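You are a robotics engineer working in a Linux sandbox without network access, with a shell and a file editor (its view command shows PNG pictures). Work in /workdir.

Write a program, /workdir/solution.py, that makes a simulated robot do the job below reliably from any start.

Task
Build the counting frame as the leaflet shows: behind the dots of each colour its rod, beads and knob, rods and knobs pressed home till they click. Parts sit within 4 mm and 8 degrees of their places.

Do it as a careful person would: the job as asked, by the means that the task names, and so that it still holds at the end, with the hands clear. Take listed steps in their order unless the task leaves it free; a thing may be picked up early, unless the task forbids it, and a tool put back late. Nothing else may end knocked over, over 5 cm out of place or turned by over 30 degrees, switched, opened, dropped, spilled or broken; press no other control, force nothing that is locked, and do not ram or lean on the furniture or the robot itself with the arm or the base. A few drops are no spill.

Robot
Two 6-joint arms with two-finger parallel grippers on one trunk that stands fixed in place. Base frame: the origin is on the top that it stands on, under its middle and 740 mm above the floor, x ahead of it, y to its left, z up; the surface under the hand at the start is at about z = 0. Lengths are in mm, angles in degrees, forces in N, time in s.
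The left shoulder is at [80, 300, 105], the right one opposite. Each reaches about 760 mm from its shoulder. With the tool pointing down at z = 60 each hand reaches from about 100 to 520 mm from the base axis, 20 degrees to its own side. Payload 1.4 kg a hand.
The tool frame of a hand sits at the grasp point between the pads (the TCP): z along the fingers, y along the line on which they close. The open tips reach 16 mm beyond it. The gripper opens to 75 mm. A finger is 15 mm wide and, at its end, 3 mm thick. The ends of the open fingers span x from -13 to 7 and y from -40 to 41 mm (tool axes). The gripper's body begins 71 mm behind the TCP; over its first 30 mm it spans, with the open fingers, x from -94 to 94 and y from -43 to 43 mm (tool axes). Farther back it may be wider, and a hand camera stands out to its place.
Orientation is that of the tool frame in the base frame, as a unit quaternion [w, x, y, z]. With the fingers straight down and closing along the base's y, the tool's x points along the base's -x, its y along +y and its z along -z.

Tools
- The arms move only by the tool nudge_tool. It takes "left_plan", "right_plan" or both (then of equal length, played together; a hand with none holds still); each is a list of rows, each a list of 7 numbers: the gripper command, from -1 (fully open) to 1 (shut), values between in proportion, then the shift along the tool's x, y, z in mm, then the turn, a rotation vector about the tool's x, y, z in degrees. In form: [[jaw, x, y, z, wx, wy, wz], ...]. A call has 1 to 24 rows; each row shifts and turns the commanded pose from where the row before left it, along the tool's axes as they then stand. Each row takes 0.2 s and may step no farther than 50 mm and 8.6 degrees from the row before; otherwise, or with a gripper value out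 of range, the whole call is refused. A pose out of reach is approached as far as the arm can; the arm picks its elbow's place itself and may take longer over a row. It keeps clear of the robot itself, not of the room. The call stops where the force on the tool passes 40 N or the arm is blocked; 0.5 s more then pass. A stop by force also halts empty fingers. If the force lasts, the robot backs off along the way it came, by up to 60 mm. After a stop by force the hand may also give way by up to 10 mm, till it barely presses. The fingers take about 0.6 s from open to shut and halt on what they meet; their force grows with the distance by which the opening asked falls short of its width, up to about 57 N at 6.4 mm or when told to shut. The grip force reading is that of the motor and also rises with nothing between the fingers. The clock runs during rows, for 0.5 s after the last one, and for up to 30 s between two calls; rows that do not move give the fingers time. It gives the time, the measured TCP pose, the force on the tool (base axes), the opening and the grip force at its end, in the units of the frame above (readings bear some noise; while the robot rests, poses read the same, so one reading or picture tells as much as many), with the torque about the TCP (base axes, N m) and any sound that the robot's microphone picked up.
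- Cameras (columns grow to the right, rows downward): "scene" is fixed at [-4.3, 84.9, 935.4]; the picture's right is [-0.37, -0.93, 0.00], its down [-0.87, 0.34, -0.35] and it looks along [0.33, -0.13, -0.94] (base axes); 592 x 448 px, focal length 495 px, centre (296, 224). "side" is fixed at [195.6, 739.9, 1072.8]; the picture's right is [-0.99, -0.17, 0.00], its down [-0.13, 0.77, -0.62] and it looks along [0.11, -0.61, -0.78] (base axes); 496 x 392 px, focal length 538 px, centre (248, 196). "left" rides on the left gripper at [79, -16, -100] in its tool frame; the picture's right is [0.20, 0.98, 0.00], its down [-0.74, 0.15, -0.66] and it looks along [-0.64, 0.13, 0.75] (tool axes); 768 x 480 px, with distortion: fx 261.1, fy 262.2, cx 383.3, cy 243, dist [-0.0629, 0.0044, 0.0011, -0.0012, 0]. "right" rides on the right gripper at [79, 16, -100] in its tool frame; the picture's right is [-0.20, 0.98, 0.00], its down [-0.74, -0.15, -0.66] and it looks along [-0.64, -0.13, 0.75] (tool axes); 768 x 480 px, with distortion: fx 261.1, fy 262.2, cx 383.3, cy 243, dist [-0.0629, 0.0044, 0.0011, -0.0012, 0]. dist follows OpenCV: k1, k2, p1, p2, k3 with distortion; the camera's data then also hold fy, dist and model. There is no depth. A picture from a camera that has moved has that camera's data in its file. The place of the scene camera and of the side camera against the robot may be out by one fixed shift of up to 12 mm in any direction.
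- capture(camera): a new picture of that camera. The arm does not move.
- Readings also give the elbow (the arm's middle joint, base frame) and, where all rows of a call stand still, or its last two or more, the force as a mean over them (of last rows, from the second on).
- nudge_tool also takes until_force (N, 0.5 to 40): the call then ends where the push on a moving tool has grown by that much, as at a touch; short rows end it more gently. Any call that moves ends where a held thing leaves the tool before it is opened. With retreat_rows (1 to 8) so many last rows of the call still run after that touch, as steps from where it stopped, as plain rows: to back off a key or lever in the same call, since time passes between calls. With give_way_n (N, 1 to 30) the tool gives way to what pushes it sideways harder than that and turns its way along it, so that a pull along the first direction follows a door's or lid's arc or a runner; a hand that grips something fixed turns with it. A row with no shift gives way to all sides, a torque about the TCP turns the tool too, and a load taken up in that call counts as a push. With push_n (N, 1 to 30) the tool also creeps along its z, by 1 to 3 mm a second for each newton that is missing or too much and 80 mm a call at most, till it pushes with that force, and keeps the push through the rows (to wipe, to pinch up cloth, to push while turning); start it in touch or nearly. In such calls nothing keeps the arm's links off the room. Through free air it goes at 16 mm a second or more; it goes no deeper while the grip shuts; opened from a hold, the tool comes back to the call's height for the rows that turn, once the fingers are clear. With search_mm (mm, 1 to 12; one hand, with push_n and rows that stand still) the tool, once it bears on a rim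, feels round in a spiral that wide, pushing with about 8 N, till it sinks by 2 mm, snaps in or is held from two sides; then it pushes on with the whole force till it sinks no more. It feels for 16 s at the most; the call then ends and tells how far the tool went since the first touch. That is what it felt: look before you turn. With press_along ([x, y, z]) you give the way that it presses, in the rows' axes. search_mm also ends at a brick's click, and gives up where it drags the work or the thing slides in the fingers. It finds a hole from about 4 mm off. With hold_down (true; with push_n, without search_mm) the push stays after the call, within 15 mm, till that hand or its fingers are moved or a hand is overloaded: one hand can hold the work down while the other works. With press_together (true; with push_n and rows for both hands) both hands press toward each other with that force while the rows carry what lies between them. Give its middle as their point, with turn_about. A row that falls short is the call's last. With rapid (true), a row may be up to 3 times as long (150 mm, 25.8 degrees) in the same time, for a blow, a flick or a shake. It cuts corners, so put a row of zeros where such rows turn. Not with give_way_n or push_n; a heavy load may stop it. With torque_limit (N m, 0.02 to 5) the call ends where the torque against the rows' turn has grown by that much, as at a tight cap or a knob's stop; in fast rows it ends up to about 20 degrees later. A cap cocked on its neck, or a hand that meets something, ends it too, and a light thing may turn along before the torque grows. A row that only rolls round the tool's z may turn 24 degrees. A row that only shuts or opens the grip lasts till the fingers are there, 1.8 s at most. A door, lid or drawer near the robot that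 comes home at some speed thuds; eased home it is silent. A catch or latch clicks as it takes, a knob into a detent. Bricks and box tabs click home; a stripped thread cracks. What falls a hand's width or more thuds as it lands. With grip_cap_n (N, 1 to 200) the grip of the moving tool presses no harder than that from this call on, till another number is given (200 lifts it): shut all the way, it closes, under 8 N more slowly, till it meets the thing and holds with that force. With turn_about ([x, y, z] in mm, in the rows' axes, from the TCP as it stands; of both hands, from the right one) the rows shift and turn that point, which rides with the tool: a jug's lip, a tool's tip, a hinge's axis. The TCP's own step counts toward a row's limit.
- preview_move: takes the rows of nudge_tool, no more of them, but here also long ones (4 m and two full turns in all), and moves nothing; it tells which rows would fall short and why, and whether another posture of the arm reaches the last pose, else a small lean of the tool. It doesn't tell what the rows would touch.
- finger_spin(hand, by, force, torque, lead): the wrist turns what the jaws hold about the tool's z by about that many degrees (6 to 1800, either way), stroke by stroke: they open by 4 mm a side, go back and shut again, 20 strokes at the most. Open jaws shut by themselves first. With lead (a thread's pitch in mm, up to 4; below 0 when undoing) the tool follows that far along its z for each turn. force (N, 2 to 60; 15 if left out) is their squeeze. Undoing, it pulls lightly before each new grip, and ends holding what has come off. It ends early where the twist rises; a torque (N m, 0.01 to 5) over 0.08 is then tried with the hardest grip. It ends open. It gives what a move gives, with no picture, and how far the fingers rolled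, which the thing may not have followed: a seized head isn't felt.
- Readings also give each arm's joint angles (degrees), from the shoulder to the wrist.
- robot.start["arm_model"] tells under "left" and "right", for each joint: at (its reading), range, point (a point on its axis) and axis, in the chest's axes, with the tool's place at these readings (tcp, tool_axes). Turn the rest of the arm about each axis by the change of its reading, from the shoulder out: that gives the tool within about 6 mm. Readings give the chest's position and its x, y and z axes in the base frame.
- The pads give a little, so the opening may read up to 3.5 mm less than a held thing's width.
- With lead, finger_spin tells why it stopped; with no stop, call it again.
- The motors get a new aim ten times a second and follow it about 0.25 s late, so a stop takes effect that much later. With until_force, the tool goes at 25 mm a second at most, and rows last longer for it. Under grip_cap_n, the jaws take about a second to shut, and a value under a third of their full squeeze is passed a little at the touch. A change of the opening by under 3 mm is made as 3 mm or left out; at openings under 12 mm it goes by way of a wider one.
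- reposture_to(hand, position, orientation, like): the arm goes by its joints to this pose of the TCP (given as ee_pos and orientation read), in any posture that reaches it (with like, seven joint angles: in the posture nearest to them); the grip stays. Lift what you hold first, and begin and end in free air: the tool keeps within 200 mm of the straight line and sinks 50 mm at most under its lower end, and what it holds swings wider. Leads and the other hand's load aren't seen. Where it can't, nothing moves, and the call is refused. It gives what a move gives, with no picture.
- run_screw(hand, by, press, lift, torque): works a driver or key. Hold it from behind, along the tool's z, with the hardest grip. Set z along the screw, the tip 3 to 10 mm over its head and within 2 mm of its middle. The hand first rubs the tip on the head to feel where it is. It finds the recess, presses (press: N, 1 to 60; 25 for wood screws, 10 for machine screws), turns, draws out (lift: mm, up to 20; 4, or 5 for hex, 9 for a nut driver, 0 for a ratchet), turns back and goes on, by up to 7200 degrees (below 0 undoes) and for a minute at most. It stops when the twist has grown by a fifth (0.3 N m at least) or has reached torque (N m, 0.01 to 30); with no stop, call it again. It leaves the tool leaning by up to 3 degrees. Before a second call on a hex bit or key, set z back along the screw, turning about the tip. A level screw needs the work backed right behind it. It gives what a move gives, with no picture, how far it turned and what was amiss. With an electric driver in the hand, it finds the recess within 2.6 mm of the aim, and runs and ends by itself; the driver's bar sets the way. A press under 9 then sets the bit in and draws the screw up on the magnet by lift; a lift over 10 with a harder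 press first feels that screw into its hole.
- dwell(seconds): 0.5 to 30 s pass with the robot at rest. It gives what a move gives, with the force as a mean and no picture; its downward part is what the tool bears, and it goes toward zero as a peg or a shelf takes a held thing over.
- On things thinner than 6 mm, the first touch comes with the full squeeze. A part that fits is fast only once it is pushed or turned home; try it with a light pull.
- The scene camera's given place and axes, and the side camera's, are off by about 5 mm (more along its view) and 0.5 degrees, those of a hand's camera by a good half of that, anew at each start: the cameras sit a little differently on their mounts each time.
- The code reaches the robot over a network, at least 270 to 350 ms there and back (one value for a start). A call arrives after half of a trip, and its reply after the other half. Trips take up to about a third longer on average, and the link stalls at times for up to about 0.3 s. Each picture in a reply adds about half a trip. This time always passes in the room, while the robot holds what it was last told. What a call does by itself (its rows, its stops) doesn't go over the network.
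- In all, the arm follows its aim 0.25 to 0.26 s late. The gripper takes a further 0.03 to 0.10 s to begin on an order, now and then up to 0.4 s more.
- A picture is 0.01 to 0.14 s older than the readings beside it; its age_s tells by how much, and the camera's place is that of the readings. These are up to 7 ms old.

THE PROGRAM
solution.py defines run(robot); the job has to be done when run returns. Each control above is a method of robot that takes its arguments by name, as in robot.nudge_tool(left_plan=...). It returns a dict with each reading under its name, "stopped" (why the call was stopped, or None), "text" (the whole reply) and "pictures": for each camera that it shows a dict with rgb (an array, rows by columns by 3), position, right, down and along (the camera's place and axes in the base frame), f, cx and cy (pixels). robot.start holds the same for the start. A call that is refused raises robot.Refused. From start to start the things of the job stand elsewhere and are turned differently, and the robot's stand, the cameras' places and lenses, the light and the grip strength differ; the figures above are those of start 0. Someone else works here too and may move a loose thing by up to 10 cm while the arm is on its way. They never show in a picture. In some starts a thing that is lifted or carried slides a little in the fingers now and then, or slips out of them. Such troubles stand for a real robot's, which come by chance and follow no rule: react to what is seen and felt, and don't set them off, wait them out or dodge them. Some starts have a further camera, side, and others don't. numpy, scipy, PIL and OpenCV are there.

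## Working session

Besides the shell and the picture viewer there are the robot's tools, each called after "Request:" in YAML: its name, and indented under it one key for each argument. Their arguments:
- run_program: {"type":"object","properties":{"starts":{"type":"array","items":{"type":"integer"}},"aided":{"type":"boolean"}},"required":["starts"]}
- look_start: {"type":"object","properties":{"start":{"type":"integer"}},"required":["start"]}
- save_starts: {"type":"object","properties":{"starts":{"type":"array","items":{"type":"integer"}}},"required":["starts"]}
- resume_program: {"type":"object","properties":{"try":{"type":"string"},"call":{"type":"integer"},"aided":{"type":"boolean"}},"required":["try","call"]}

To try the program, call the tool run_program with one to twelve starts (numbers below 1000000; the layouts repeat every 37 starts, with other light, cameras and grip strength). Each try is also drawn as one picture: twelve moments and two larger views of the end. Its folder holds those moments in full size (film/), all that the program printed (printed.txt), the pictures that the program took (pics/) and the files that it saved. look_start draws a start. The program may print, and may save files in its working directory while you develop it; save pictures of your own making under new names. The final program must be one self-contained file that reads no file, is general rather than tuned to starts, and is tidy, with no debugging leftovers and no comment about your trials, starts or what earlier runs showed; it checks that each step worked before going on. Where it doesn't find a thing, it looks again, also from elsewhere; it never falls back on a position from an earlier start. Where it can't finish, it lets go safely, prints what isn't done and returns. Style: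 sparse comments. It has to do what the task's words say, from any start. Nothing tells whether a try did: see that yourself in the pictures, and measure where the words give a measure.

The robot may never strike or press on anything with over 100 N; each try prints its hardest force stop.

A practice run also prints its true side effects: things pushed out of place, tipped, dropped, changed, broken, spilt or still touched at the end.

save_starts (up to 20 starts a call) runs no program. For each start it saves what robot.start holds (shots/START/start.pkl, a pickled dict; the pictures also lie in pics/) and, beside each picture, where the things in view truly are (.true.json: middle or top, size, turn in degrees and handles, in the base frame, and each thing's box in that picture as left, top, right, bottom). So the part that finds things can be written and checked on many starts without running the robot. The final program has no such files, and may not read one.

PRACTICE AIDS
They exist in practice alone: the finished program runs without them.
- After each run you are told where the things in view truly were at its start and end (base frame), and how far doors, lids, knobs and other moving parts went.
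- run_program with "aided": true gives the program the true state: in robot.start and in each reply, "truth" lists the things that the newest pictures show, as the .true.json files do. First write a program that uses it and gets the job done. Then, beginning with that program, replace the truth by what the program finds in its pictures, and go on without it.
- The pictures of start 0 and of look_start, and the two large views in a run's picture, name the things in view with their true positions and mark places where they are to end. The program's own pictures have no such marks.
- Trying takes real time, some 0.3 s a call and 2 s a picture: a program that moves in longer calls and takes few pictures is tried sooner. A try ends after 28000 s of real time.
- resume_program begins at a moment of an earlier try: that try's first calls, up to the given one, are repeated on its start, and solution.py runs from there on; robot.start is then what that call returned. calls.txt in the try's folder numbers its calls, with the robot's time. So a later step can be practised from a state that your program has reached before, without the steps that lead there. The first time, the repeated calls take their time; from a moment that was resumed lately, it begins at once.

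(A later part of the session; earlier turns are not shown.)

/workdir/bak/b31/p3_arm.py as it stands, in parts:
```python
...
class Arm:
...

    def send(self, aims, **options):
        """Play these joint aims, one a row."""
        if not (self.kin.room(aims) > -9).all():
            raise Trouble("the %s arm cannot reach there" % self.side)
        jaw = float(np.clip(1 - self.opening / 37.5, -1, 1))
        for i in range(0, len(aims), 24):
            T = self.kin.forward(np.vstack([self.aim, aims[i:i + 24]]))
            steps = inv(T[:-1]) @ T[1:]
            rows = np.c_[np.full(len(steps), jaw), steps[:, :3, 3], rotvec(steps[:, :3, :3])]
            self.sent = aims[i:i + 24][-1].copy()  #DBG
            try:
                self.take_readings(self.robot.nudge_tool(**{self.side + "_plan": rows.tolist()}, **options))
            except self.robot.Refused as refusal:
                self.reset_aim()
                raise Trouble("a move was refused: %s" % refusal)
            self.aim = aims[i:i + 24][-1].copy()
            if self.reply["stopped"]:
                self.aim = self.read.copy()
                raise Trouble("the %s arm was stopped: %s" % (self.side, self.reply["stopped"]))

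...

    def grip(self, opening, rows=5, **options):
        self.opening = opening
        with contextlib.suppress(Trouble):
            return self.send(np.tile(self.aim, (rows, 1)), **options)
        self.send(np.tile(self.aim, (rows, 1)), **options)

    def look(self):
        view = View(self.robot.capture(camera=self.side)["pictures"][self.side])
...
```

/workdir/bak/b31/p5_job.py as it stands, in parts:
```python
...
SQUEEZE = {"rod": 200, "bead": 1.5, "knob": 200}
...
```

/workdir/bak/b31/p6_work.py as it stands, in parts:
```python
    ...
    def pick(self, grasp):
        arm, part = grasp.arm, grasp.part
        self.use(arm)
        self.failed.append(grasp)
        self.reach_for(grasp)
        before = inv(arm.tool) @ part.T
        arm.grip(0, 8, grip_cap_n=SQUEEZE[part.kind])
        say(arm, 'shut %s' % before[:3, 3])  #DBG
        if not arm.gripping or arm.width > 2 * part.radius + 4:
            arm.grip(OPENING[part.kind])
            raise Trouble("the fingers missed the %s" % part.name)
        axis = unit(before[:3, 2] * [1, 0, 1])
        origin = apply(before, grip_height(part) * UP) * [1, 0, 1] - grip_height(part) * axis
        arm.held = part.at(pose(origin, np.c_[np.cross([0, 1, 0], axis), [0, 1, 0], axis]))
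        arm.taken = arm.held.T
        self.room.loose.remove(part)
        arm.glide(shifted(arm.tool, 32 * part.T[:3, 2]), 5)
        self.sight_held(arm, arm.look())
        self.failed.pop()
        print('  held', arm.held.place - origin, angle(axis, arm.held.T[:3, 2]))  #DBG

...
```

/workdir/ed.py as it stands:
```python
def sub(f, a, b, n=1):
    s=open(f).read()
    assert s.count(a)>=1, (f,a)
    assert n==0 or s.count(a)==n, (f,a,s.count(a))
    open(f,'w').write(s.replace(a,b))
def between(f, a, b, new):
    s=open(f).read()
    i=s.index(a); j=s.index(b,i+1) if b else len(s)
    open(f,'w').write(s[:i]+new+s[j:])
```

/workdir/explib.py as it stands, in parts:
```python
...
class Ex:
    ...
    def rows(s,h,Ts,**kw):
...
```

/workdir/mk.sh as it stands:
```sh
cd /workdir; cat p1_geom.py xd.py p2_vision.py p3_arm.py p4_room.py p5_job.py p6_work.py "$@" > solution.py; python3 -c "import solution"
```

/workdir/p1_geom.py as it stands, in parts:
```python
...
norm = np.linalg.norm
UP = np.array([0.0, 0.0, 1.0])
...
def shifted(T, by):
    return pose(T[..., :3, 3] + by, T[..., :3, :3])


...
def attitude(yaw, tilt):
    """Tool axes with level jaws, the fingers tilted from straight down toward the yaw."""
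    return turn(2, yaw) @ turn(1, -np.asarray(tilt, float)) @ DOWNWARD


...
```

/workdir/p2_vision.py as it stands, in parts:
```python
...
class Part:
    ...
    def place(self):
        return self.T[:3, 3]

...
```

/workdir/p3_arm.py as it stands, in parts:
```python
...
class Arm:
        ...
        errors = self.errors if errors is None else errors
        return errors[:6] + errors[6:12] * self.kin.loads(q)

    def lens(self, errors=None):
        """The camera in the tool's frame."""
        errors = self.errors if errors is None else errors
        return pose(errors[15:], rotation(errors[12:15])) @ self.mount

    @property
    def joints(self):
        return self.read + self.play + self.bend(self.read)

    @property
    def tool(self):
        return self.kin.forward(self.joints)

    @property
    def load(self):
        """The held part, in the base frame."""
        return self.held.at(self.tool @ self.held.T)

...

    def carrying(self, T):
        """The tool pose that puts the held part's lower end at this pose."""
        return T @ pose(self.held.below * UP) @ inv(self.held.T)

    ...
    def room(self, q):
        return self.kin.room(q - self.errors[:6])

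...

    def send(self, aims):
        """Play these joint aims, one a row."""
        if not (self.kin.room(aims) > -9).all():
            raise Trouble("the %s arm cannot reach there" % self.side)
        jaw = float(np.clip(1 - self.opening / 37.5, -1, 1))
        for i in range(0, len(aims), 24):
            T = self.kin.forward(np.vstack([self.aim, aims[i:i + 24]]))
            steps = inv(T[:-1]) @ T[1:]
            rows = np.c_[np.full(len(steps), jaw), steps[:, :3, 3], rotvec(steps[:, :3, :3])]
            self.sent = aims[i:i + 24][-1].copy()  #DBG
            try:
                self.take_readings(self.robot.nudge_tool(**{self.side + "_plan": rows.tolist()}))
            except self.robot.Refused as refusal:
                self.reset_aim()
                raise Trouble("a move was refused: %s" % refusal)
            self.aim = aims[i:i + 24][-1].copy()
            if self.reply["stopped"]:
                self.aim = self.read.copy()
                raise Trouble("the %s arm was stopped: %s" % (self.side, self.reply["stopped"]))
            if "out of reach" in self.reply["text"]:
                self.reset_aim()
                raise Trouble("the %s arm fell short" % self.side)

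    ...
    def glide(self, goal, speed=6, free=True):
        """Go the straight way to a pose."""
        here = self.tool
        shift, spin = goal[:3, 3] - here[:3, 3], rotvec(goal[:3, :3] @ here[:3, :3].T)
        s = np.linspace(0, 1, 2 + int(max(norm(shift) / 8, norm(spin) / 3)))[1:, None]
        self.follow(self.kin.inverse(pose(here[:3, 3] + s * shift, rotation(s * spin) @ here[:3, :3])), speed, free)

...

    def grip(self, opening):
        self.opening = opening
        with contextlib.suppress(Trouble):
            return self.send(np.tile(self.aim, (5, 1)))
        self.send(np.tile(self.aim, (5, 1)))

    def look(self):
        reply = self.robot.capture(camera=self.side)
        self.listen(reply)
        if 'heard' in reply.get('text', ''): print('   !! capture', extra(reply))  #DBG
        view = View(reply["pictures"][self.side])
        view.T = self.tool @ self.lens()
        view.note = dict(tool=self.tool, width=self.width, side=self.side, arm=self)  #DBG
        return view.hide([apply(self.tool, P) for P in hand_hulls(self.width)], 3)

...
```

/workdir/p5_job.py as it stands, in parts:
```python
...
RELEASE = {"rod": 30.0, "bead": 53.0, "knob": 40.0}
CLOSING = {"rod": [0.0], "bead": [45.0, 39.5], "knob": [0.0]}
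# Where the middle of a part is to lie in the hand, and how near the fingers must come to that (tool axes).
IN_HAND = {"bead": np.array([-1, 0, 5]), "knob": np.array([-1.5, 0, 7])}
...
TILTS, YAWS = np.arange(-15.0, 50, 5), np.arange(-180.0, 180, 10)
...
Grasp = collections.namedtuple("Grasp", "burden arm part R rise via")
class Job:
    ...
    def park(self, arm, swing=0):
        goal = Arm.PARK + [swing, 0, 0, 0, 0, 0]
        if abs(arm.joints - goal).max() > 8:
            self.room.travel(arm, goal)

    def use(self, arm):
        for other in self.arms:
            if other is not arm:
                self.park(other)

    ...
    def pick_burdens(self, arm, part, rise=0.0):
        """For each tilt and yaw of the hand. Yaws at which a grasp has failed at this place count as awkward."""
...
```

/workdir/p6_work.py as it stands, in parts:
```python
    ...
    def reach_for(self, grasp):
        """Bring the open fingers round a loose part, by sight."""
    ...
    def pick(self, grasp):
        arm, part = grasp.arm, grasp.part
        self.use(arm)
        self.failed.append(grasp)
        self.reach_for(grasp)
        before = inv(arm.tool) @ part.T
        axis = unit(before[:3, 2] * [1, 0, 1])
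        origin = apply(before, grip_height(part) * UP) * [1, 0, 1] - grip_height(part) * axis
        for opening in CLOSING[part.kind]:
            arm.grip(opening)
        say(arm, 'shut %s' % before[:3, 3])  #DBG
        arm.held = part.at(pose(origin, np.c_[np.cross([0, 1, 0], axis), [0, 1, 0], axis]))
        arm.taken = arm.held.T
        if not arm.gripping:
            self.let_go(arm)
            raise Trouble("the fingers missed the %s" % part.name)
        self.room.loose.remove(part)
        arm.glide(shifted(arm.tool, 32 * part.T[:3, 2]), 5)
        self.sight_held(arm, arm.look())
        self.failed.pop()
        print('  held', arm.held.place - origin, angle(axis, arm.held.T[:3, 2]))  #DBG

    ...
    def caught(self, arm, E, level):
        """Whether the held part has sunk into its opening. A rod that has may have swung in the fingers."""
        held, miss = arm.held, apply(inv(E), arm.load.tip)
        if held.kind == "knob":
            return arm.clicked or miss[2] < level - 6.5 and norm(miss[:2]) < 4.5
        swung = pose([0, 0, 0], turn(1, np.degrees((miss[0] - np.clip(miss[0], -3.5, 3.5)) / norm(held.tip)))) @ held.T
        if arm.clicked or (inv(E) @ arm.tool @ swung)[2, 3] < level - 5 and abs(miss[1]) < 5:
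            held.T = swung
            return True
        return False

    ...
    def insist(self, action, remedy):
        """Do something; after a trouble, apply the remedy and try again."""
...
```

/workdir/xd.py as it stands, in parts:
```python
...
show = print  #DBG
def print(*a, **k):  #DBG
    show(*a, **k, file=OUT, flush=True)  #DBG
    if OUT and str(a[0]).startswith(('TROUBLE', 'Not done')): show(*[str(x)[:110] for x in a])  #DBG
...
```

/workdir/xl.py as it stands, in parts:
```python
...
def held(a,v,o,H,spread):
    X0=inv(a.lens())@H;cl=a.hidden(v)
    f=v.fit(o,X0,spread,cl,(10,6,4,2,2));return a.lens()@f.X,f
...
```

```bash
cd /workdir; grep -n "^==\|TROUBLE\|stock\|!!\|Giving" runs/032_start20/debug.txt | cut -c1-220 | tail -32; echo; grep -n "TROUBLE" -B6 runs/032_start19/debug.txt | grep -v peg | cut -c1-160 | tail -50
```

```text
92:   !! 688.4 ['stopped in row 2 (left hand): the held thing left the tool; the commanded pose is now the measured one']
105:== yellow bead right burden 3 tilt 10  730.1 [ 254.3 -274.6   22. ]
110:   !! 758.1 ['stopped in row 3 (right hand): the held thing left the tool; the commanded pose is now the measured one']
111:   !! 758.9 ['stopped in row 1 (right hand): the held thing left the tool; the commanded pose is now the measured one']
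112:TROUBLE the right arm was stopped: stopped in row 1 (right hand): the held thing left the tool; the commanded pose is now the measured one 758.9 64
120:stock 13 [] rest [('green knob', 0.8), ('blue knob', 0.8), ('yellow bead', 0.6), ('green bead', 0.6), ('blue bead', 0.6), ('yellow knob', 0.6), ('blue bead', 0.6), ('green bead', 0.6), ('blue bead', 0.6), ('blue bead
121:== yellow bead right burden 7 tilt 15  852.6 [ 290.8 -268.1   22. ]
128:   !! 876.3 ['stopped in row 4 (right hand): the held thing left the tool; the commanded pose is now the measured one']
141:== yellow bead left burden 7 tilt 25  911.4 [237.4 272.7  22. ]
146:   !! 941.9 ['stopped in row 2 (left hand): the held thing left the tool; the commanded pose is now the measured one']
159:== green bead left burden 3 tilt 20  982.5 [311.  274.6  22. ]
164:   !! 1008.0 ['stopped in row 3 (left hand): the held thing left the tool; the commanded pose is now the measured one']
177:== green bead left burden 4 tilt 20  1051.0 [458.1 286.8  22. ]
185:TROUBLE the fingers missed the green bead 1079.8 112
193:stock 10 [] rest [('blue knob', 0.8), ('blue knob', 0.7), ('blue bead', 0.6), ('blue bead', 0.6), ('blue bead', 0.6), ('blue bead', 0.6), ('green knob', 0.6), ('green knob', 0.5), ('blue knob', 0.5), ('green bead', 0
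194:== green bead right burden 7 tilt 15  1184.0 [ 253.3 -350.    22. ]
199:   !! 1205.9 ['stopped in row 2 (right hand): the held thing left the tool; the commanded pose is now the measured one']
214:== green bead left burden 19 tilt 20  1248.5 [480.4 289.8  22. ]
225:TROUBLE the green bead has left the hand 1306.0 142
233:stock 9 [('green bead', 0.1)] rest [('blue knob', 0.8), ('red knob', 0.7), ('yellow knob', 0.7), ('green knob', 0.7), ('blue bead', 0.6), ('blue bead', 0.6), ('blue bead', 0.6), ('blue knob', 0.6), ('blue bead', 0.5)
234:== green bead left burden 23 tilt 35  1406.2 [632.6 223.3  22. ]
236:   !! 1426.3 ['stopped in row 10 (left hand): the force on the tool passed its limit at 40 N (the readings are from after the stop); the commanded pose is now the measured one']
237:TROUBLE the left arm was stopped: stopped in row 10 (left hand): the force on the tool passed its limit at 40 N (the readings are from after the stop); the commanded pose is now the measured one 1426.3 156
245:stock 9 [] rest [('green knob', 1.0), ('blue knob', 1.3), ('blue bead', 0.6), ('blue bead', 0.6), ('blue bead', 0.6), ('red knob', 0.4), ('red knob', 0.7), ('yellow knob', 0.4)] [ 370.6 -446.   667.9]
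246:== green bead left burden 25 tilt 35  1519.7 [632.9 228.1  22. ]
247:TROUBLE the green bead is not where it was 1536.7 170
255:stock 8 [] rest [('green knob', 0.7), ('blue bead', 0.6), ('blue bead', 0.6), ('blue bead', 0.6), ('blue bead', 0.6), ('blue knob', 0.5), ('blue rod', 0.5), ('yellow knob', 0.4), ('red knob', 0.4), ('green knob', 0.3
256:stock 9 [('green bead', 0.5)] rest [('green knob', 2.1), ('blue knob', 2.4), ('green knob', 0.7), ('blue bead', 1.3), ('yellow knob', 1.4), ('blue bead', 1.3), ('blue bead', 1.2), ('blue bead', 1.1), ('blue rod', 0.5
257:== green bead left burden 29 tilt 35  1709.6 [632.4 226.3  22. ]
262:TROUBLE the left arm cannot reach there 1733.3 194
264:TROUBLE a move was refused: row 1 steps farther than a row can; nothing moved 1735.3 194
265:Giving up: a move was refused: row 1 steps farther than a row can; nothing moved

73-  press 14 0.0 p [401.9  72.9  65.4] F [-1.1, -0.4, 15.6] w 10.8 g 52.9
74-  press 20 0.0 p [399.9  70.5  60.8] F [0.4, 0.4, 22.1] w 10.8 g 53.0
75-   !! 639.5 ['heard: snap']
76-  press 20 1.2 p [399.6  69.8  59.2] F [-1.4, -1.9, 21.5] w 10.8 g 53.0
77-  home [-1.4  0.  -1.5]
78-== red bead left burden 3 tilt 15  644.3 [422.8 293.3  22. ]
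79:TROUBLE the red bead is not where it was 660.4 48
--
124-== yellow bead left burden 7 tilt 20  893.7 [271.2 292.5  22. ]
125-  seen [ 0.5 -0.4 -2.1] 0.97 1.0 
126-  seen [-0.3 -0.5  0.4] 0.98 1.0 
127-  seen [-0.   0.4 -0. ] 0.98 0.95 
128-  miss [-0.6 -0.3  0.3]
129-shut [-1.6 -0.3  5.3] p [267.7 292.2  23.6] F [0.3, -0.5, 1.2] w 40.8 g 0.2
130:TROUBLE the fingers missed the yellow bead 927.4 84
--
141-  seen [-1.9 -2.6 -0.7] 0.88 1.0 
142-  seen [ 0.6 -0.1 -0.6] 0.93 1.0 
143-  seen [ 0.6 -0.4 -0.5] 0.98 0.92 
144-  miss [-0.4  0.2 -0.3]
145-   !! 1055.0 ['stopped in row 2 (left hand): the held thing left the tool; the commanded pose is now the measured one']
146-shut [-1.4  0.2  4.7] p [267.9 294.   23.2] F [0.7, -0.9, -0.6] w 35.8 g 6.9
147:TROUBLE the yellow bead has left the hand 1060.5 100
--
378-  touch [ 2.2 -0.9  0. ] level 2.396986506238676 F [-3.8, -2.8, 2.0]
380-  slid [ 9.6 -1.2  0.5] F [-5.0, -6.1, -1.4]
382-  END knob [12.4 -1.2 -4.9] F [-4.6, -4.5, -2.4] --
383:TROUBLE the right arm cannot reach there 2036.9 232
```

```bash
cd /workdir; mkdir -p bak/b32; cp p?_*.py bak/b32/; python3 - <<'E'
from ed import *
between('p3_arm.py','    @property\n    def gripping','    def carrying','''    @property
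    def gripping(self):
        return self.opening == 0 and 0.65 < self.width / (2 * self.held.radius) < 1.15

''')
sub('p3_arm.py','def send(self, aims):','def send(self, aims, **options):')
sub('p3_arm.py','self.robot.nudge_tool(**{self.side + "_plan": rows.tolist()})','self.robot.nudge_tool(**{self.side + "_plan": rows.tolist()}, **options)')
between('p3_arm.py','    def grip(self, opening):','    def look','''    def grip(self, opening, rows=5, **options):
        self.opening = opening
        with contextlib.suppress(Trouble):
            return self.send(np.tile(self.aim, (rows, 1)), **options)
        self.send(np.tile(self.aim, (rows, 1)), **options)

''')
sub('p5_job.py','CLOSING = {"rod": [0.0], "bead": [45.0, 39.5], "knob": [0.0]}\n','SQUEEZE = {"rod": 200, "bead": 2, "knob": 200}\n')
sub('p6_work.py','''        for opening in CLOSING[part.kind]:
            arm.grip(opening)
''','''        arm.grip(0, 8, grip_cap_n=SQUEEZE[part.kind])
''')
sub('p6_work.py','miss[2] < level - 6.5 and norm(miss[:2]) < 4.5','miss[2] < level - 6 and norm(miss[:2]) < 7')
E
cat > xg.py <<'E'

def run(robot):
    job = Job(robot)
    rng = np.random.default_rng(int(abs(robot.start['left_ee_pos'][0]) * 10))
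    data = []
    try:
        job.insist(job.fold_arms, lambda: None)
        job.insist(job.find_site, lambda: None)
        job.insist(job.survey, job.find_board)
    except Trouble as t:
        show(t); return
    beads = [p for p in job.room.loose if p.kind == 'bead']
    plan = []
    for part in beads:
        best = min(((job.pick_burdens(arm, part) + ((TILTS[:, None] - 15) / 6) ** 2, arm) for arm in job.arms), key=lambda o: o[0].min())
        i, j = np.unravel_index(best[0].argmin(), best[0].shape)
        if best[0].min() < 40: plan.append(Grasp(best[0].min(), best[1], part, attitude(YAWS[j], TILTS[i]), 0.0, None))
    for g in sorted(plan, key=lambda g: g.arm.side):
        arm, part = g.arm, g.part
        try:
            job.use(arm); job.reach_for(g)
            rec = []
            first, second = {'red': (2, None), 'yellow': (2, None), 'green': (1.5, 2.5), 'blue': (2, 3)}[part.colour]
            for k in range(10):
                seq = [(arm.opening, arm.width)]
                def note(): seq.append((arm.width, arm.reply[arm.side + '_grasp_force']))
                arm.grip(0, 8, grip_cap_n=first); note()
                if arm.width > 41.2:
                    arm.grip(0, 5); note()
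                if arm.width > 41.2 and second:
                    arm.grip(0, 5, grip_cap_n=second); note()
                rec.append(seq)
                arm.grip(float(rng.uniform(51, 58)), 4)
            data.append((part.name, part.place, arm.side, rec))
            m = min(x[0] for s in rec for x in s[1:]); f = max(x[1] for s in rec for x in s[1:])
            show(part.colour[0], np.round(part.place[:2]).astype(int), m, f, end='; ')
            arm.glide(shifted(arm.tool, 40 * UP))
        except Trouble as t:
            show('T', str(t)[:30], end='; ')
    pickle.dump(data, open('grips.pkl', 'wb'))
    for arm in job.arms:
        with contextlib.suppress(Trouble): job.park(arm)
E
sh mk.sh xg.py
```

```text
(no output)
```

Request:
run_program:
  starts: [11,12,14,16,19,20]
  aided: true

```text
start 11: the program ran to its end; ended at 1105 s after 447 calls; force stops 0; side effects: none; picture: runs/033_start11/film.png
truly, at the start (base frame, mm): counting frame base middle [294.0, -188.0, 18.0], turned 161.0 degrees; red dough bead middle [295.0, 75.0, 22.0], turned 90.0 degrees; yellow dough bead middle [214.0, -373.0, 22.0], turned 127.0 degrees; yellow dough bead middle [148.0, 74.0, 22.0], turned -82.0 degrees; green dough bead middle [222.0, 71.0, 22.0], turned -176.0 degrees; green dough bead middle [370.0, 72.0, 22.0], turned -35.0 degrees; green dough bead middle [204.0, -451.0, 22.0], turned 96.0 degrees; blue dough bead middle [144.0, -9.0, 22.0], turned -129.0 degrees; blue dough bead middle [222.0, -12.0, 22.0], turned 12.0 degrees; blue dough bead middle [366.0, -10.0, 22.0], turned 153.0 degrees; blue dough bead middle [293.0, -8.0, 22.0], turned -66.0 degrees; red rod middle [413.0, -473.0, 43.0], turned -100.0 degrees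; red knob middle [275.0, -465.0, 20.0], turned -100.0 degrees; yellow rod middle [430.0, -379.0, 60.0], turned -100.0 degrees; yellow knob middle [355.0, -398.0, 20.0], turned -100.0 degrees; green rod middle [404.0, -521.0, 77.0], turned -100.0 degrees
truly, at the end (base frame, mm): counting frame base middle [294.0, -188.0, 18.0], turned 161.0 degrees; red dough bead middle [295.0, 74.0, 22.0], turned 89.0 degrees; yellow dough bead middle [215.0, -372.0, 22.0], turned 125.0 degrees; yellow dough bead middle [150.0, 76.0, 22.0], turned -84.0 degrees; green dough bead middle [224.0, 73.0, 22.0], turned -172.0 degrees; green dough bead middle [371.0, 73.0, 22.0], turned -30.0 degrees; green dough bead middle [205.0, -451.0, 22.0], turned 100.0 degrees; blue dough bead middle [143.0, -9.0, 22.0], turned -135.0 degrees; blue dough bead middle [222.0, -11.0, 22.0], turned 6.0 degrees; blue dough bead middle [367.0, -11.0, 22.0], turned 155.0 degrees; blue dough bead middle [293.0, -7.0, 22.0], turned -65.0 degrees; red rod middle [413.0, -473.0, 43.0], turned -100.0 degrees; red knob middle [275.0, -465.0, 20.0], turned -100.0 degrees; yellow rod middle [430.0, -379.0, 60.0], turned -100.0 degrees; yellow knob middle [355.0, -398.0, 20.0], turned -100.0 degrees; green rod middle [404.0, -521.0, 77.0], turned -100.0 degrees
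r [287  73] 39.6 3.1; y [142  73] 38.4 4.4; g [213  71] 37.2 6.1; g [361  69] 37.2 5.8; b [285  -9] 37.4 5.6; y [ 201 -375] 39.1 3.9; g [ 189 -452] 37.4 5.6; b [357 -15] 37.0 5.4; b [212 -15] 37.2 5.6; b [135 -11] 37.2 5.5;

start 12: the program ran to its end; ended at 918 s after 351 calls; force stops 0; side effects: count bead yellow1 broken; picture: runs/033_start12/film.png
truly, at the start (base frame, mm): counting frame base middle [268.0, -151.0, 18.0], turned -159.0 degrees; red dough bead middle [314.0, 146.0, 22.0], turned 96.0 degrees; yellow dough bead middle [271.0, -346.0, 22.0], turned 133.0 degrees; yellow dough bead middle [169.0, 128.0, 22.0], turned -76.0 degrees; green dough bead middle [243.0, 134.0, 22.0], turned -170.0 degrees; green dough bead middle [389.0, 152.0, 22.0], turned -29.0 degrees; green dough bead middle [270.0, -425.0, 22.0], turned 102.0 degrees; blue dough bead middle [174.0, 45.0, 22.0], turned -123.0 degrees; blue dough bead middle [252.0, 51.0, 22.0], turned 18.0 degrees; blue dough bead middle [395.0, 71.0, 22.0], turned 159.0 degrees; blue dough bead middle [322.0, 63.0, 22.0], turned -60.0 degrees; red rod middle [479.0, -423.0, 43.0], turned -94.0 degrees; red knob middle [342.0, -431.0, 20.0], turned -94.0 degrees; yellow rod middle [485.0, -327.0, 60.0], turned -94.0 degrees; yellow knob middle [413.0, -355.0, 20.0], turned -94.0 degrees; green rod middle [476.0, -471.0, 77.0], turned -94.0 degrees
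truly, at the end (base frame, mm): counting frame base middle [268.0, -151.0, 18.0], turned -159.0 degrees; red dough bead middle [307.0, 117.0, 22.0], turned 96.0 degrees; yellow dough bead middle [270.0, -349.0, 22.0], turned 138.0 degrees; yellow dough bead middle [169.0, 128.0, 22.0], turned -74.0 degrees; green dough bead middle [243.0, 134.0, 22.0], turned -165.0 degrees; green dough bead middle [390.0, 153.0, 22.0], turned -34.0 degrees; green dough bead middle [269.0, -426.0, 22.0], turned 106.0 degrees; blue dough bead middle [175.0, 46.0, 22.0], turned -116.0 degrees; blue dough bead middle [253.0, 51.0, 22.0], turned 17.0 degrees; blue dough bead middle [395.0, 72.0, 22.0], turned 158.0 degrees; blue dough bead middle [322.0, 63.0, 22.0], turned -54.0 degrees; red rod middle [479.0, -423.0, 43.0], turned -94.0 degrees; red knob middle [342.0, -431.0, 20.0], turned -94.0 degrees; yellow rod middle [485.0, -327.0, 60.0], turned -94.0 degrees; yellow knob middle [413.0, -355.0, 20.0], turned -94.0 degrees; green rod middle [476.0, -471.0, 77.0], turned -94.0 degrees
g [394 148] 36.0 4.6; b [328  58] 37.0 4.1; b [400  66] 37.3 4.8; T the red bead is not where it w; y [175 127] 37.6 4.4; y [ 272 -349] 31.4 8.0; g [ 269 -428] 37.0 3.6; g [248 132] 36.6 4.0; b [179  44] 37.0 4.1; b [258  50] 37.0 4.9;

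start 14: the program ran to its end; ended at 1010 s after 389 calls; force stops 0; side effects: count bead green2 broken; count bead blue2 broken; picture: runs/033_start14/film.png
truly, at the start (base frame, mm): counting frame base middle [273.0, -15.0, 18.0], turned -169.0 degrees; red dough bead middle [387.0, 297.0, 22.0], turned 90.0 degrees; yellow dough bead middle [212.0, -287.0, 22.0], turned 137.0 degrees; yellow dough bead middle [241.0, 295.0, 22.0], turned -82.0 degrees; green dough bead middle [315.0, 293.0, 22.0], turned -176.0 degrees; green dough bead middle [462.0, 294.0, 22.0], turned -35.0 degrees; green dough bead middle [216.0, -366.0, 22.0], turned 106.0 degrees; blue dough bead middle [237.0, 213.0, 22.0], turned -129.0 degrees; blue dough bead middle [315.0, 210.0, 22.0], turned 12.0 degrees; blue dough bead middle [459.0, 213.0, 22.0], turned 153.0 degrees; blue dough bead middle [385.0, 214.0, 22.0], turned -66.0 degrees; red rod middle [425.0, -353.0, 43.0], turned -90.0 degrees; red knob middle [288.0, -368.0, 20.0], turned -90.0 degrees; yellow rod middle [425.0, -257.0, 60.0], turned -90.0 degrees; yellow knob middle [355.0, -288.0, 20.0], turned -90.0 degrees; green rod middle [425.0, -399.0, 77.0], turned -90.0 degrees
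truly, at the end (base frame, mm): counting frame base middle [273.0, -15.0, 18.0], turned -169.0 degrees; red dough bead middle [388.0, 296.0, 22.0], turned 88.0 degrees; yellow dough bead middle [212.0, -288.0, 22.0], turned 135.0 degrees; yellow dough bead middle [241.0, 294.0, 22.0], turned -74.0 degrees; green dough bead middle [315.0, 292.0, 22.0], turned -171.0 degrees; green dough bead middle [464.0, 296.0, 22.0], turned -44.0 degrees; green dough bead middle [214.0, -366.0, 22.0], turned 105.0 degrees; blue dough bead middle [237.0, 212.0, 22.0], turned -129.0 degrees; blue dough bead middle [315.0, 210.0, 22.0], turned 13.0 degrees; blue dough bead middle [459.0, 212.0, 22.0], turned 155.0 degrees; blue dough bead middle [386.0, 214.0, 22.0], turned -63.0 degrees; red rod middle [425.0, -353.0, 43.0], turned -90.0 degrees; red knob middle [288.0, -368.0, 20.0], turned -90.0 degrees; yellow rod middle [426.0, -257.0, 60.0], turned -90.0 degrees; yellow knob middle [355.0, -288.0, 20.0], turned -90.0 degrees; green rod middle [425.0, -401.0, 77.0], turned -90.0 degrees
r [397 295] 37.8 3.2; y [251 295] 34.7 5.0; g [325 291] 37.1 4.1; g [472 291] 32.0 15.1; b [468 209] 34.3 5.0; b [395 211] 37.4 3.8; b [246 211] 37.1 4.3; b [325 207] 33.9 12.4; y [ 215 -290] 37.4 3.6; g [ 218 -368] 41.0 3.7;

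start 16: the program ran to its end; ended at 1003 s after 401 calls; force stops 0; side effects: none; picture: runs/033_start16/film.png
truly, at the start (base frame, mm): counting frame base middle [226.0, -38.0, 18.0], turned -22.0 degrees; red dough bead middle [359.0, 271.0, 22.0], turned 80.0 degrees; yellow dough bead middle [182.0, -288.0, 22.0], turned 139.0 degrees; yellow dough bead middle [214.0, 294.0, 22.0], turned -92.0 degrees; green dough bead middle [286.0, 279.0, 22.0], turned 174.0 degrees; green dough bead middle [432.0, 255.0, 22.0], turned -45.0 degrees; green dough bead middle [189.0, -367.0, 22.0], turned 108.0 degrees; blue dough bead middle [196.0, 214.0, 22.0], turned -139.0 degrees; blue dough bead middle [272.0, 197.0, 22.0], turned 2.0 degrees; blue dough bead middle [415.0, 176.0, 22.0], turned 143.0 degrees; blue dough bead middle [343.0, 189.0, 22.0], turned -76.0 degrees; red rod middle [397.0, -344.0, 43.0], turned -88.0 degrees; red knob middle [261.0, -365.0, 20.0], turned -88.0 degrees; yellow rod middle [394.0, -248.0, 60.0], turned -88.0 degrees; yellow knob middle [325.0, -283.0, 20.0], turned -88.0 degrees; green rod middle [399.0, -392.0, 77.0], turned -88.0 degrees
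truly, at the end (base frame, mm): counting frame base middle [226.0, -38.0, 18.0], turned -22.0 degrees; red dough bead middle [360.0, 271.0, 22.0], turned 85.0 degrees; yellow dough bead middle [182.0, -288.0, 22.0], turned 134.0 degrees; yellow dough bead middle [214.0, 295.0, 22.0], turned -86.0 degrees; green dough bead middle [287.0, 280.0, 22.0], turned 168.0 degrees; green dough bead middle [432.0, 255.0, 22.0], turned -48.0 degrees; green dough bead middle [189.0, -365.0, 22.0], turned 108.0 degrees; blue dough bead middle [196.0, 213.0, 22.0], turned -145.0 degrees; blue dough bead middle [273.0, 198.0, 22.0], turned 4.0 degrees; blue dough bead middle [415.0, 175.0, 22.0], turned 145.0 degrees; blue dough bead middle [343.0, 190.0, 22.0], turned -71.0 degrees; red rod middle [397.0, -344.0, 43.0], turned -88.0 degrees; red knob middle [261.0, -365.0, 20.0], turned -88.0 degrees; yellow rod middle [394.0, -248.0, 60.0], turned -88.0 degrees; yellow knob middle [325.0, -283.0, 20.0], turned -88.0 degrees; green rod middle [399.0, -392.0, 77.0], turned -88.0 degrees
r [344 272] 37.1 4.6; y [199 294] 37.1 4.6; g [272 280] 37.1 5.3; g [417 258] 37.4 4.8; b [402 178] 36.7 18.4; b [330 192] 37.4 5.1; b [260 198] 37.8 4.9; b [183 214] 37.1 4.7; y [ 174 -288] 37.1 5.2; g [ 181 -367] 36.7 6.6;

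start 19: the program ran to its end; ended at 966 s after 377 calls; force stops 0; side effects: none; picture: runs/033_start19/film.png
truly, at the start (base frame, mm): counting frame base middle [365.0, -32.0, 18.0], turned -102.0 degrees; red dough bead middle [415.0, 289.0, 22.0], turned 90.0 degrees; yellow dough bead middle [253.0, -277.0, 22.0], turned 137.0 degrees; yellow dough bead middle [268.0, 287.0, 22.0], turned -82.0 degrees; green dough bead middle [342.0, 285.0, 22.0], turned -176.0 degrees; green dough bead middle [490.0, 286.0, 22.0], turned -35.0 degrees; green dough bead middle [257.0, -356.0, 22.0], turned 106.0 degrees; blue dough bead middle [264.0, 204.0, 22.0], turned -129.0 degrees; blue dough bead middle [343.0, 202.0, 22.0], turned 12.0 degrees; blue dough bead middle [487.0, 205.0, 22.0], turned 153.0 degrees; blue dough bead middle [413.0, 206.0, 22.0], turned -66.0 degrees; red rod middle [465.0, -342.0, 43.0], turned -90.0 degrees; red knob middle [328.0, -357.0, 20.0], turned -90.0 degrees; yellow rod middle [466.0, -246.0, 60.0], turned -90.0 degrees; yellow knob middle [396.0, -278.0, 20.0], turned -90.0 degrees; green knob middle [331.0, -280.0, 20.0], turned -90.0 degrees
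truly, at the end (base frame, mm): counting frame base middle [365.0, -32.0, 18.0], turned -102.0 degrees; red dough bead middle [414.0, 289.0, 22.0], turned 90.0 degrees; yellow dough bead middle [252.0, -277.0, 22.0], turned 144.0 degrees; yellow dough bead middle [269.0, 288.0, 22.0], turned -84.0 degrees; green dough bead middle [343.0, 284.0, 22.0], turned -171.0 degrees; green dough bead middle [490.0, 285.0, 22.0], turned -36.0 degrees; green dough bead middle [258.0, -356.0, 22.0], turned 104.0 degrees; blue dough bead middle [265.0, 205.0, 22.0], turned -136.0 degrees; blue dough bead middle [343.0, 201.0, 22.0], turned 16.0 degrees; blue dough bead middle [487.0, 205.0, 22.0], turned 154.0 degrees; blue dough bead middle [414.0, 207.0, 22.0], turned -59.0 degrees; red rod middle [465.0, -342.0, 43.0], turned -90.0 degrees; red knob middle [328.0, -357.0, 20.0], turned -90.0 degrees; yellow rod middle [466.0, -246.0, 60.0], turned -90.0 degrees; yellow knob middle [396.0, -278.0, 20.0], turned -90.0 degrees; green rod middle [465.0, -390.0, 77.0], turned -90.0 degrees
r [425 293] 37.9 3.3; y [278 290] 36.0 5.1; g [496 292] 35.3 4.3; g [351 289] 36.7 4.4; b [274 204] 36.5 4.1; b [353 203] 37.2 3.6; b [495 209] 35.3 8.5; b [423 209] 36.2 4.8; y [ 269 -277] 36.2 4.8; g [ 274 -359] 37.0 4.2;

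start 20: the program ran to its end; ended at 966 s after 384 calls; force stops 0; side effects: none; picture: runs/033_start20/film.png
truly, at the start (base frame, mm): counting frame base middle [345.0, -37.0, 18.0], turned 132.0 degrees; red dough bead middle [397.0, 280.0, 22.0], turned 93.0 degrees; yellow dough bead middle [267.0, -272.0, 22.0], turned 134.0 degrees; yellow dough bead middle [251.0, 271.0, 22.0], turned -79.0 degrees; green dough bead middle [325.0, 273.0, 22.0], turned -173.0 degrees; green dough bead middle [472.0, 282.0, 22.0], turned -32.0 degrees; green dough bead middle [266.0, -351.0, 22.0], turned 103.0 degrees; blue dough bead middle [251.0, 189.0, 22.0], turned -126.0 degrees; blue dough bead middle [329.0, 190.0, 22.0], turned 15.0 degrees; blue dough bead middle [473.0, 200.0, 22.0], turned 156.0 degrees; blue dough bead middle [400.0, 197.0, 22.0], turned -63.0 degrees; red rod middle [476.0, -348.0, 43.0], turned -93.0 degrees; red knob middle [338.0, -356.0, 20.0], turned -93.0 degrees; yellow rod middle [481.0, -252.0, 60.0], turned -93.0 degrees; yellow knob middle [409.0, -280.0, 20.0], turned -93.0 degrees; green knob middle [344.0, -280.0, 20.0], turned -93.0 degrees
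truly, at the end (base frame, mm): counting frame base middle [345.0, -37.0, 18.0], turned 132.0 degrees; red dough bead middle [397.0, 278.0, 22.0], turned 96.0 degrees; yellow dough bead middle [267.0, -273.0, 22.0], turned 129.0 degrees; yellow dough bead middle [251.0, 273.0, 22.0], turned -85.0 degrees; green dough bead middle [325.0, 273.0, 22.0], turned -175.0 degrees; green dough bead middle [473.0, 281.0, 22.0], turned -34.0 degrees; green dough bead middle [265.0, -353.0, 22.0], turned 105.0 degrees; blue dough bead middle [251.0, 189.0, 22.0], turned -135.0 degrees; blue dough bead middle [330.0, 189.0, 22.0], turned 22.0 degrees; blue dough bead middle [473.0, 201.0, 22.0], turned 155.0 degrees; blue dough bead middle [399.0, 196.0, 22.0], turned -65.0 degrees; red rod middle [476.0, -348.0, 43.0], turned -93.0 degrees; red knob middle [338.0, -357.0, 20.0], turned -93.0 degrees; yellow rod middle [481.0, -252.0, 60.0], turned -93.0 degrees; yellow knob middle [409.0, -280.0, 20.0], turned -93.0 degrees; green rod middle [473.0, -396.0, 77.0], turned -93.0 degrees
r [383 284] 37.0 4.8; y [237 274] 37.5 3.3; g [310 276] 38.0 3.3; g [457 285] 37.8 4.1; b [386 201] 35.5 4.7; b [316 192] 36.8 4.4; b [459 204] 38.0 3.8; b [238 190] 36.0 4.9; y [ 255 -271] 38.5 2.8; g [ 254 -351] 37.2 2.8;
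```

```bash
cd /workdir; cat > t40.py <<'E'
import pickle,glob,sys,numpy as np,collections
np.set_printoptions(precision=1,suppress=True,linewidth=200)
run=int(sys.argv[1]);A=[]
for f in sorted(glob.glob(f'runs/{run:03d}_start*/grips.pkl')):
    s=int(f.split('start')[1].split('/')[0])
    for name,place,side,rec in pickle.load(open(f,'rb')):
        for k,seq in enumerate(rec):
            A.append((s,name.split()[0],side,k,seq))
            if min(x[0] for x in seq[1:])<35.6 or max(x[1] for x in seq[1:])>6.2: print(s,name,side,k,np.round(seq,1).tolist())
for grp,cols in (('cap2',('red','yellow','blue')),('cap1.5',('green',))):
    w=np.array([a[4][1][0] for a in A if a[1] in cols])
    print(grp,len(w),np.histogram(w,np.arange(31,47))[0])
    l=[a[4] for a in A if a[1] in cols and len(a[4])>2]
    print(' after dwell',np.histogram([x[2][0] for x in l],np.arange(31,47))[0])
    print(' after second',np.histogram([x[3][0] for x in l if len(x)>3],np.arange(31,47))[0])
print(np.arange(31,47))
for s in sorted({a[0] for a in A}):
  for side in ('left','right'):
    r=np.array([[a[4][0][1],*a[4][1]] for a in A if a[0]==s and a[2]==side and a[1]!='green'])
    if len(r): print(s,side,np.histogram(r[:,1],np.arange(31,47))[0])
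r=np.array([[a[4][0][1],*a[4][1]] for a in A if a[1]!='green'])
for lo in range(50,59):
    m=(r[:,0]>=lo)&(r[:,0]<lo+1);print(lo,np.histogram(r[m,1],np.arange(31,47))[0])
E
python3 t40.py 33
```

```text
12 yellow bead right 1 [[55.1, 54.5], [33.3, 8.0]]
12 yellow bead right 4 [[55.3, 55.4], [35.0, 3.9]]
12 yellow bead right 7 [[56.8, 57.1], [31.4, 6.5]]
12 yellow bead right 8 [[55.6, 55.8], [33.0, 4.1]]
12 yellow bead right 9 [[53.6, 53.1], [32.3, 6.1]]
14 yellow bead left 4 [[55.2, 55.0], [34.7, 5.0]]
14 yellow bead left 6 [[52.2, 52.3], [35.5, 3.7]]
14 yellow bead left 9 [[57.9, 58.5], [35.5, 3.4]]
14 green bead left 7 [[54.4, 54.6], [32.0, 15.1]]
14 green bead left 8 [[54.6, 54.6], [33.9, 3.1]]
14 blue bead left 7 [[55.4, 55.8], [34.3, 5.0]]
14 blue bead left 0 [[57.0, 57.3], [33.9, 1.7]]
14 blue bead left 1 [[51.5, 51.9], [35.1, 3.5]]
14 blue bead left 4 [[55.5, 55.4], [34.7, 3.9]]
14 blue bead left 6 [[53.1, 52.6], [35.5, 2.5]]
14 blue bead left 8 [[54.7, 55.0], [34.7, 4.7]]
14 blue bead left 9 [[54.9, 54.6], [33.9, 12.4]]
16 blue bead left 8 [[51.7, 51.5], [41.7, 2.2], [40.6, 18.4]]
16 green bead right 7 [[51.5, 51.5], [41.7, 1.4], [41.7, 1.3], [36.7, 6.6]]
19 green bead left 6 [[52.8, 52.8], [35.3, 4.3]]
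19 blue bead left 3 [[53.8, 54.0], [41.3, 1.7], [41.3, 2.3], [35.3, 8.5]]
20 blue bead left 8 [[53.5, 53.0], [35.5, 4.7]]
cap2 410 [ 1  1  4  4  8 17 77 61 80 48 52 40 16  1  0]
 after dwell [ 0  0  0  0  0  0  1  0  2  1 39 36 15  1  0]
 after second [ 0  0  0  0  1  1 17 11  2  2 11 10  7  0  0]
cap1.5 180 [ 0  1  1  0  1  5 15 16 34 21 25 38 16  7  0]
 after dwell [ 0  0  0  0  0  0  0  0  0  0 16 36 17  7  0]
 after second [ 0  0  0  0  0  2 18 14  9  0  9 15  6  2  0]
[31 32 33 34 35 36 37 38 39 40 41 42 43 44 45 46]
11 left [0 0 0 0 0 0 0 2 4 9 4 9 2 0 0]
11 right [ 0  0  0  0  0  0  2  1 12  3 16  5  1  0  0]
12 left [0 0 0 0 0 0 4 6 3 4 1 0 2 0 0]
12 right [ 1  1  2  0  1  3  7 12  5  6  2  0  0  0  0]
14 left [ 0  0  2  4  6  2 15  6 17  4  3  0  1  0  0]
14 right [0 0 0 0 0 0 1 0 0 0 3 5 1 0 0]
16 left [ 0  0  0  0  0  1 15  5 15  6 11  3  4  0  0]
16 right [0 0 0 0 0 0 4 1 0 0 3 2 0 0 0]
19 left [ 0  0  0  0  0  4 12 12  9  9  3  8  3  0  0]
19 right [0 0 0 0 0 1 3 4 0 1 0 0 1 0 0]
20 left [ 0  0  0  0  1  6 14  8 10  5  6  8  1  1  0]
20 right [0 0 0 0 0 0 0 4 5 1 0 0 0 0 0]
50 [0 0 0 0 0 0 0 0 0 0 2 0 0 0 0]
51 [ 0  0  0  0  1  1 19 10  4  4  6  9  2  0  0]
52 [ 0  0  0  0  2  1  4 16 12  4  3  7  2  0  0]
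53 [ 0  1  0  0  1  4  5  4 19 14 10  1  2  0  0]
54 [ 0  0  2  0  1  2 14  7  2  1 16  5  0  0  0]
55 [ 0  0  1  4  2  2  4 13 21  4  1  9  7  0  0]
56 [ 0  0  0  0  0  6 14  2 15 13 10  0  2  1  0]
57 [ 1  0  1  0  0  1 16  8  5  8  4  7  0  0  0]
58 [0 0 0 0 1 0 1 1 2 0 0 2 1 0 0]
```

```bash
cd /workdir; python3 - <<'E'
import pickle,glob,numpy as np
for s in (12,14,19,11):
    for name,place,side,rec in pickle.load(open(f'runs/033_start{s}/grips.pkl','rb')):
        print(s,name[:3],side[0],' '.join('>'.join('%.1f/%.1f'%tuple(x) for x in (seq[1:2]+seq[3:])) for seq in rec))
E
grep -n "miss" runs/033_start14/debug.txt | head -30; grep "miss\|seen" runs/033_start12/debug.txt | sed -n 18,32p
```

```text
12 gre l 41.2/0.9 39.6/1.5 37.3/3.7 37.0/4.2 39.3/1.9 39.6/1.3 36.0/4.6 41.2/1.5 41.6/1.8>41.6/2.2 42.9/1.7>39.3/1.7
12 blu l 39.6/2.0 38.3/3.3 38.9/2.2 37.6/3.6 38.3/2.2 37.0/3.3 38.0/4.1 43.6/3.1>43.6/2.9 41.9/2.6>42.2/2.5 43.6/2.7>37.6/2.7
12 blu l 39.9/1.8 40.3/2.0 39.9/2.4 40.3/2.0 40.3/1.9 40.3/2.0 38.0/3.9 37.3/4.8 37.3/4.0 38.9/3.0
12 yel r 37.6/2.9 40.9/1.9 38.0/4.4 41.9/1.9 40.3/2.2 41.2/1.4 40.9/2.7 38.9/2.1 39.6/2.0 40.9/2.6
12 yel r 38.6/3.1 33.3/8.0 38.6/1.4 36.3/3.0 35.0/3.9 36.3/2.6 36.0/2.9 31.4/6.5 33.0/4.1 32.3/6.1
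12 gre r 37.0/3.6 38.9/2.1 43.6/1.8>38.3/3.3 41.6/1.6>41.6/2.1 40.9/2.7 43.2/2.5>39.3/1.7 41.6/2.1>41.6/2.1 40.9/1.8 41.2/2.0 42.6/1.9>42.6/2.0
12 gre r 39.3/2.0 39.6/1.7 39.3/2.0 38.9/2.3 37.6/3.5 36.6/4.0 42.9/1.2>38.3/1.8 42.6/2.2>38.9/2.1 42.2/1.5>37.6/2.8 40.9/1.0
12 blu r 39.6/3.0 39.3/2.1 38.9/2.2 38.6/3.1 37.0/4.1 38.0/3.4 37.6/3.0 38.3/2.9 38.0/2.6 38.3/2.3
12 blu r 37.0/4.9 40.6/2.0 37.3/4.2 38.9/2.4 40.3/1.7 37.0/4.6 39.6/2.1 38.9/3.2 39.6/2.2 37.3/4.6
14 red l 37.8/3.2 39.8/1.5 39.4/2.3 38.2/2.9 39.4/2.4 38.2/2.8 40.6/2.0 39.4/2.5 38.6/2.6 38.6/3.1
14 yel l 40.2/1.9 37.1/3.8 39.4/2.2 38.6/2.0 34.7/5.0 37.4/2.5 35.5/3.7 37.8/2.2 37.4/2.2 35.5/3.4
14 gre l 40.2/2.4 38.6/2.9 38.6/2.9 42.1/0.8>37.4/3.9 38.6/2.6 39.0/3.0 39.0/2.4 42.1/1.1>37.4/4.1 41.7/1.0>37.1/3.9 37.4/3.0
14 gre l 37.8/4.1 41.7/1.0>38.2/2.9 44.5/1.2>36.7/4.5 42.5/0.9>39.0/2.2 44.1/1.5>39.8/1.6 43.7/1.1>39.4/1.7 38.6/2.1 32.0/15.1 33.9/3.1 37.1/1.2
14 blu l 41.3/0.8 41.0/0.9 41.3/3.7>41.0/2.7 43.3/1.3>37.4/3.0 37.1/3.1 36.7/3.4 39.8/1.2 34.3/5.0 39.8/2.5 39.4/2.3
14 blu l 39.8/1.9 37.4/3.6 39.4/2.4 37.8/3.8 39.4/2.7 37.4/3.3 39.4/2.3 39.8/2.7 37.8/3.1 39.4/2.6
14 blu l 40.6/1.2 39.4/2.0 37.1/4.3 37.8/3.3 39.4/2.5 37.4/4.0 40.2/2.3 39.8/2.6 37.4/3.1 38.6/2.7
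14 blu l 33.9/1.7 35.1/3.5 36.7/2.2 37.1/2.1 34.7/3.9 35.9/3.2 35.5/2.5 35.9/3.0 34.7/4.7 33.9/12.4
14 yel r 37.4/2.9 42.1/3.6 41.7/3.2 42.1/2.2 41.7/2.6 43.3/2.9 42.9/2.8 42.5/3.2 42.9/2.4 41.3/3.6
14 gre r 41.0/2.2 42.5/3.3>42.1/1.6 42.1/2.5>42.1/2.2 42.5/2.9>42.5/2.3 41.0/2.4 41.3/2.4>41.3/1.7 41.0/1.5 41.3/2.2>41.7/2.6 42.9/1.5>42.9/2.1 43.3/1.8>43.3/2.4
19 red l 37.9/2.8 38.9/3.3 39.6/1.2 38.4/3.0 39.1/2.4 38.9/2.3 38.6/3.0 38.6/2.8 39.4/2.8 38.9/2.2
19 yel l 40.3/1.3 39.8/2.3 39.4/2.2 39.1/2.3 40.6/1.3 39.6/1.8 38.6/2.9 37.9/3.4 36.0/5.1 38.2/3.2
19 gre l 40.6/1.8 37.2/4.3 40.3/1.7 40.8/1.8 39.8/2.1 39.8/2.3 35.3/4.3 36.2/3.7 36.7/2.9 38.4/2.5
19 gre l 38.2/3.2 37.4/4.1 38.9/2.7 38.4/3.2 37.2/4.0 36.7/4.4 39.6/1.4 39.1/2.2 39.6/2.1 38.6/2.4
19 blu l 38.4/2.3 39.6/1.5 38.9/2.3 38.4/2.3 36.5/3.3 36.5/4.1 40.8/1.9 43.2/1.9>39.6/2.5 42.0/2.1>41.5/1.9 42.0/2.9>38.4/1.4
19 blu l 37.2/3.5 37.7/3.6 37.9/3.5 39.6/3.0 40.1/2.1 38.2/3.1 37.4/3.4 40.1/1.2 37.7/3.2 40.1/1.5
19 blu l 36.0/4.2 43.4/1.9>43.4/1.7 42.0/2.4>41.8/2.0 41.3/1.7>35.3/8.5 40.3/2.2 42.7/2.0>38.9/2.2 41.3/2.1>37.9/2.1 41.3/1.5>41.3/2.2 40.8/2.5 42.2/2.5>37.4/2.9
19 blu l 37.2/3.7 37.7/3.5 37.4/3.1 40.1/1.6 37.7/3.5 37.7/3.5 42.0/1.8>36.2/4.8 43.7/2.9>43.7/2.2 42.0/1.9>37.4/3.0 42.7/1.7>38.2/3.3
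19 yel r 37.2/3.4 37.4/3.5 38.4/3.6 36.2/4.8 38.9/2.3 38.9/1.9 38.2/2.2 37.4/3.1 40.8/2.0 43.2/1.4
19 gre r 39.8/1.7 39.6/2.0 41.3/1.1 38.9/2.5 38.6/2.5 37.0/4.2 39.8/2.0 39.4/2.1 39.8/1.4 39.6/2.2
11 red l 40.3/2.4 40.1/2.5 42.2/0.4 40.3/2.6 42.0/1.5 39.6/3.1 42.2/1.4 41.8/1.3 40.3/2.6 40.1/2.7
11 yel l 39.6/3.0 38.4/4.4 40.1/2.7 39.6/3.2 42.0/1.3 40.8/2.7 40.3/2.8 39.6/3.8 38.9/3.9 42.0/1.1
11 gre l 40.8/2.4 42.0/1.9>37.4/5.8 42.7/1.3>38.4/4.4 42.7/1.0>39.1/3.3 39.1/3.3 42.5/1.2>38.4/4.1 42.0/2.1>37.2/6.1 39.6/3.0 42.0/1.8>42.0/1.8 44.2/1.2>44.2/0.9
11 gre l 44.4/1.8>38.9/3.9 42.0/1.1>37.4/5.8 44.6/1.5>39.8/3.3 43.2/1.1>38.9/3.7 42.0/1.2>37.9/5.3 40.1/2.6 42.5/1.3>37.2/5.7 41.5/1.3>41.5/1.5 41.8/2.2>37.7/5.2 40.3/2.6
11 blu l 41.5/1.0>37.4/4.1 41.3/3.8>41.3/4.5 42.0/3.5>42.0/4.3 42.0/5.6>42.0/4.4 42.7/4.3>42.7/4.5 41.3/3.7>41.5/5.1 42.0/3.8>42.0/3.8 40.8/2.8 43.4/2.2>43.4/1.9 43.0/2.9>43.0/2.8
11 yel r 39.8/2.8 41.5/1.3 40.1/2.7 41.5/2.1 39.4/3.1 40.1/3.3 39.8/2.9 39.6/3.6 39.4/3.6 39.1/3.9
11 gre r 42.7/0.7>37.7/5.6 40.1/2.6 40.6/2.7 39.8/2.8 40.3/1.8 42.7/1.1>39.1/3.5 40.3/2.2 39.6/3.5 43.7/1.0>38.9/3.8 42.0/1.2>37.4/5.3
11 blu r 41.0/1.6 41.3/1.8>37.0/5.4 39.1/2.2 41.3/4.5>41.3/5.2 42.0/3.6>42.0/3.5 42.5/3.3>42.5/3.5 42.0/2.9>42.0/3.4 41.3/4.3 41.0/4.6 42.7/3.6>42.7/3.8
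11 blu r 39.8/3.0 41.3/1.7>37.4/5.3 41.8/1.3>37.9/5.0 41.3/1.5>37.2/5.6 39.6/2.3 37.9/3.5 41.3/1.5>37.9/3.4 43.4/2.7>40.1/3.2 41.3/2.3>41.3/3.2 41.8/2.3>41.8/2.8
11 blu r 40.3/2.0 39.8/3.0 41.3/1.6>38.2/4.0 41.5/1.0>37.2/5.5 39.6/2.6 39.4/2.6 38.9/2.4 37.2/5.0 42.5/2.1>38.9/2.4 41.5/3.0>41.3/2.5
8:  miss [-1.4 -0.8  0.5]
12:  miss [-0.9  0.4  2.2]
16:  miss [-1.1 -0.1  0.7]
20:  miss [ 0.2 -0.7  1. ]
24:  miss [0.4 0.2 0.2]
28:  miss [-0.7 -0.3  1.1]
32:  miss [0.1 0.1 0.2]
36:  miss [ 0.4 -0.4  0.7]
40:  miss [-0.3 -0.8  1.6]
44:  miss [0.3 0.7 0.6]
  seen [ 0.1  0.1 -0.2] 1.0 1.0 
  seen [ 0.6  0.1 -0. ] 0.95 1.0 
  miss [ 0.4  1.2 -0.3]
  seen [-2.4  1.2  1.2] 0.97 1.0 
  seen [-0.  -0.2 -0.2] 0.97 1.0 
  seen [0.5 0.3 0.1] 0.97 1.0 
  miss [-0.   1.2 -0.5]
  seen [-1.2 -2.2  1.5] 0.97 1.0 
  seen [ 0.5 -0.  -0.3] 0.95 1.0 
  seen [-0.1  1.  -0.7] 0.95 0.95 
  miss [0.8 0.5 2.3]
  seen [ 0.2  0.1 -0.4] 0.95 0.92 
  miss [0.6 0.2 0.5]
  seen [ 0.7 -5.3  2.3] 0.97 1.0 
  seen [-1.  -0.5 -0.1] 0.97 1.0 
```

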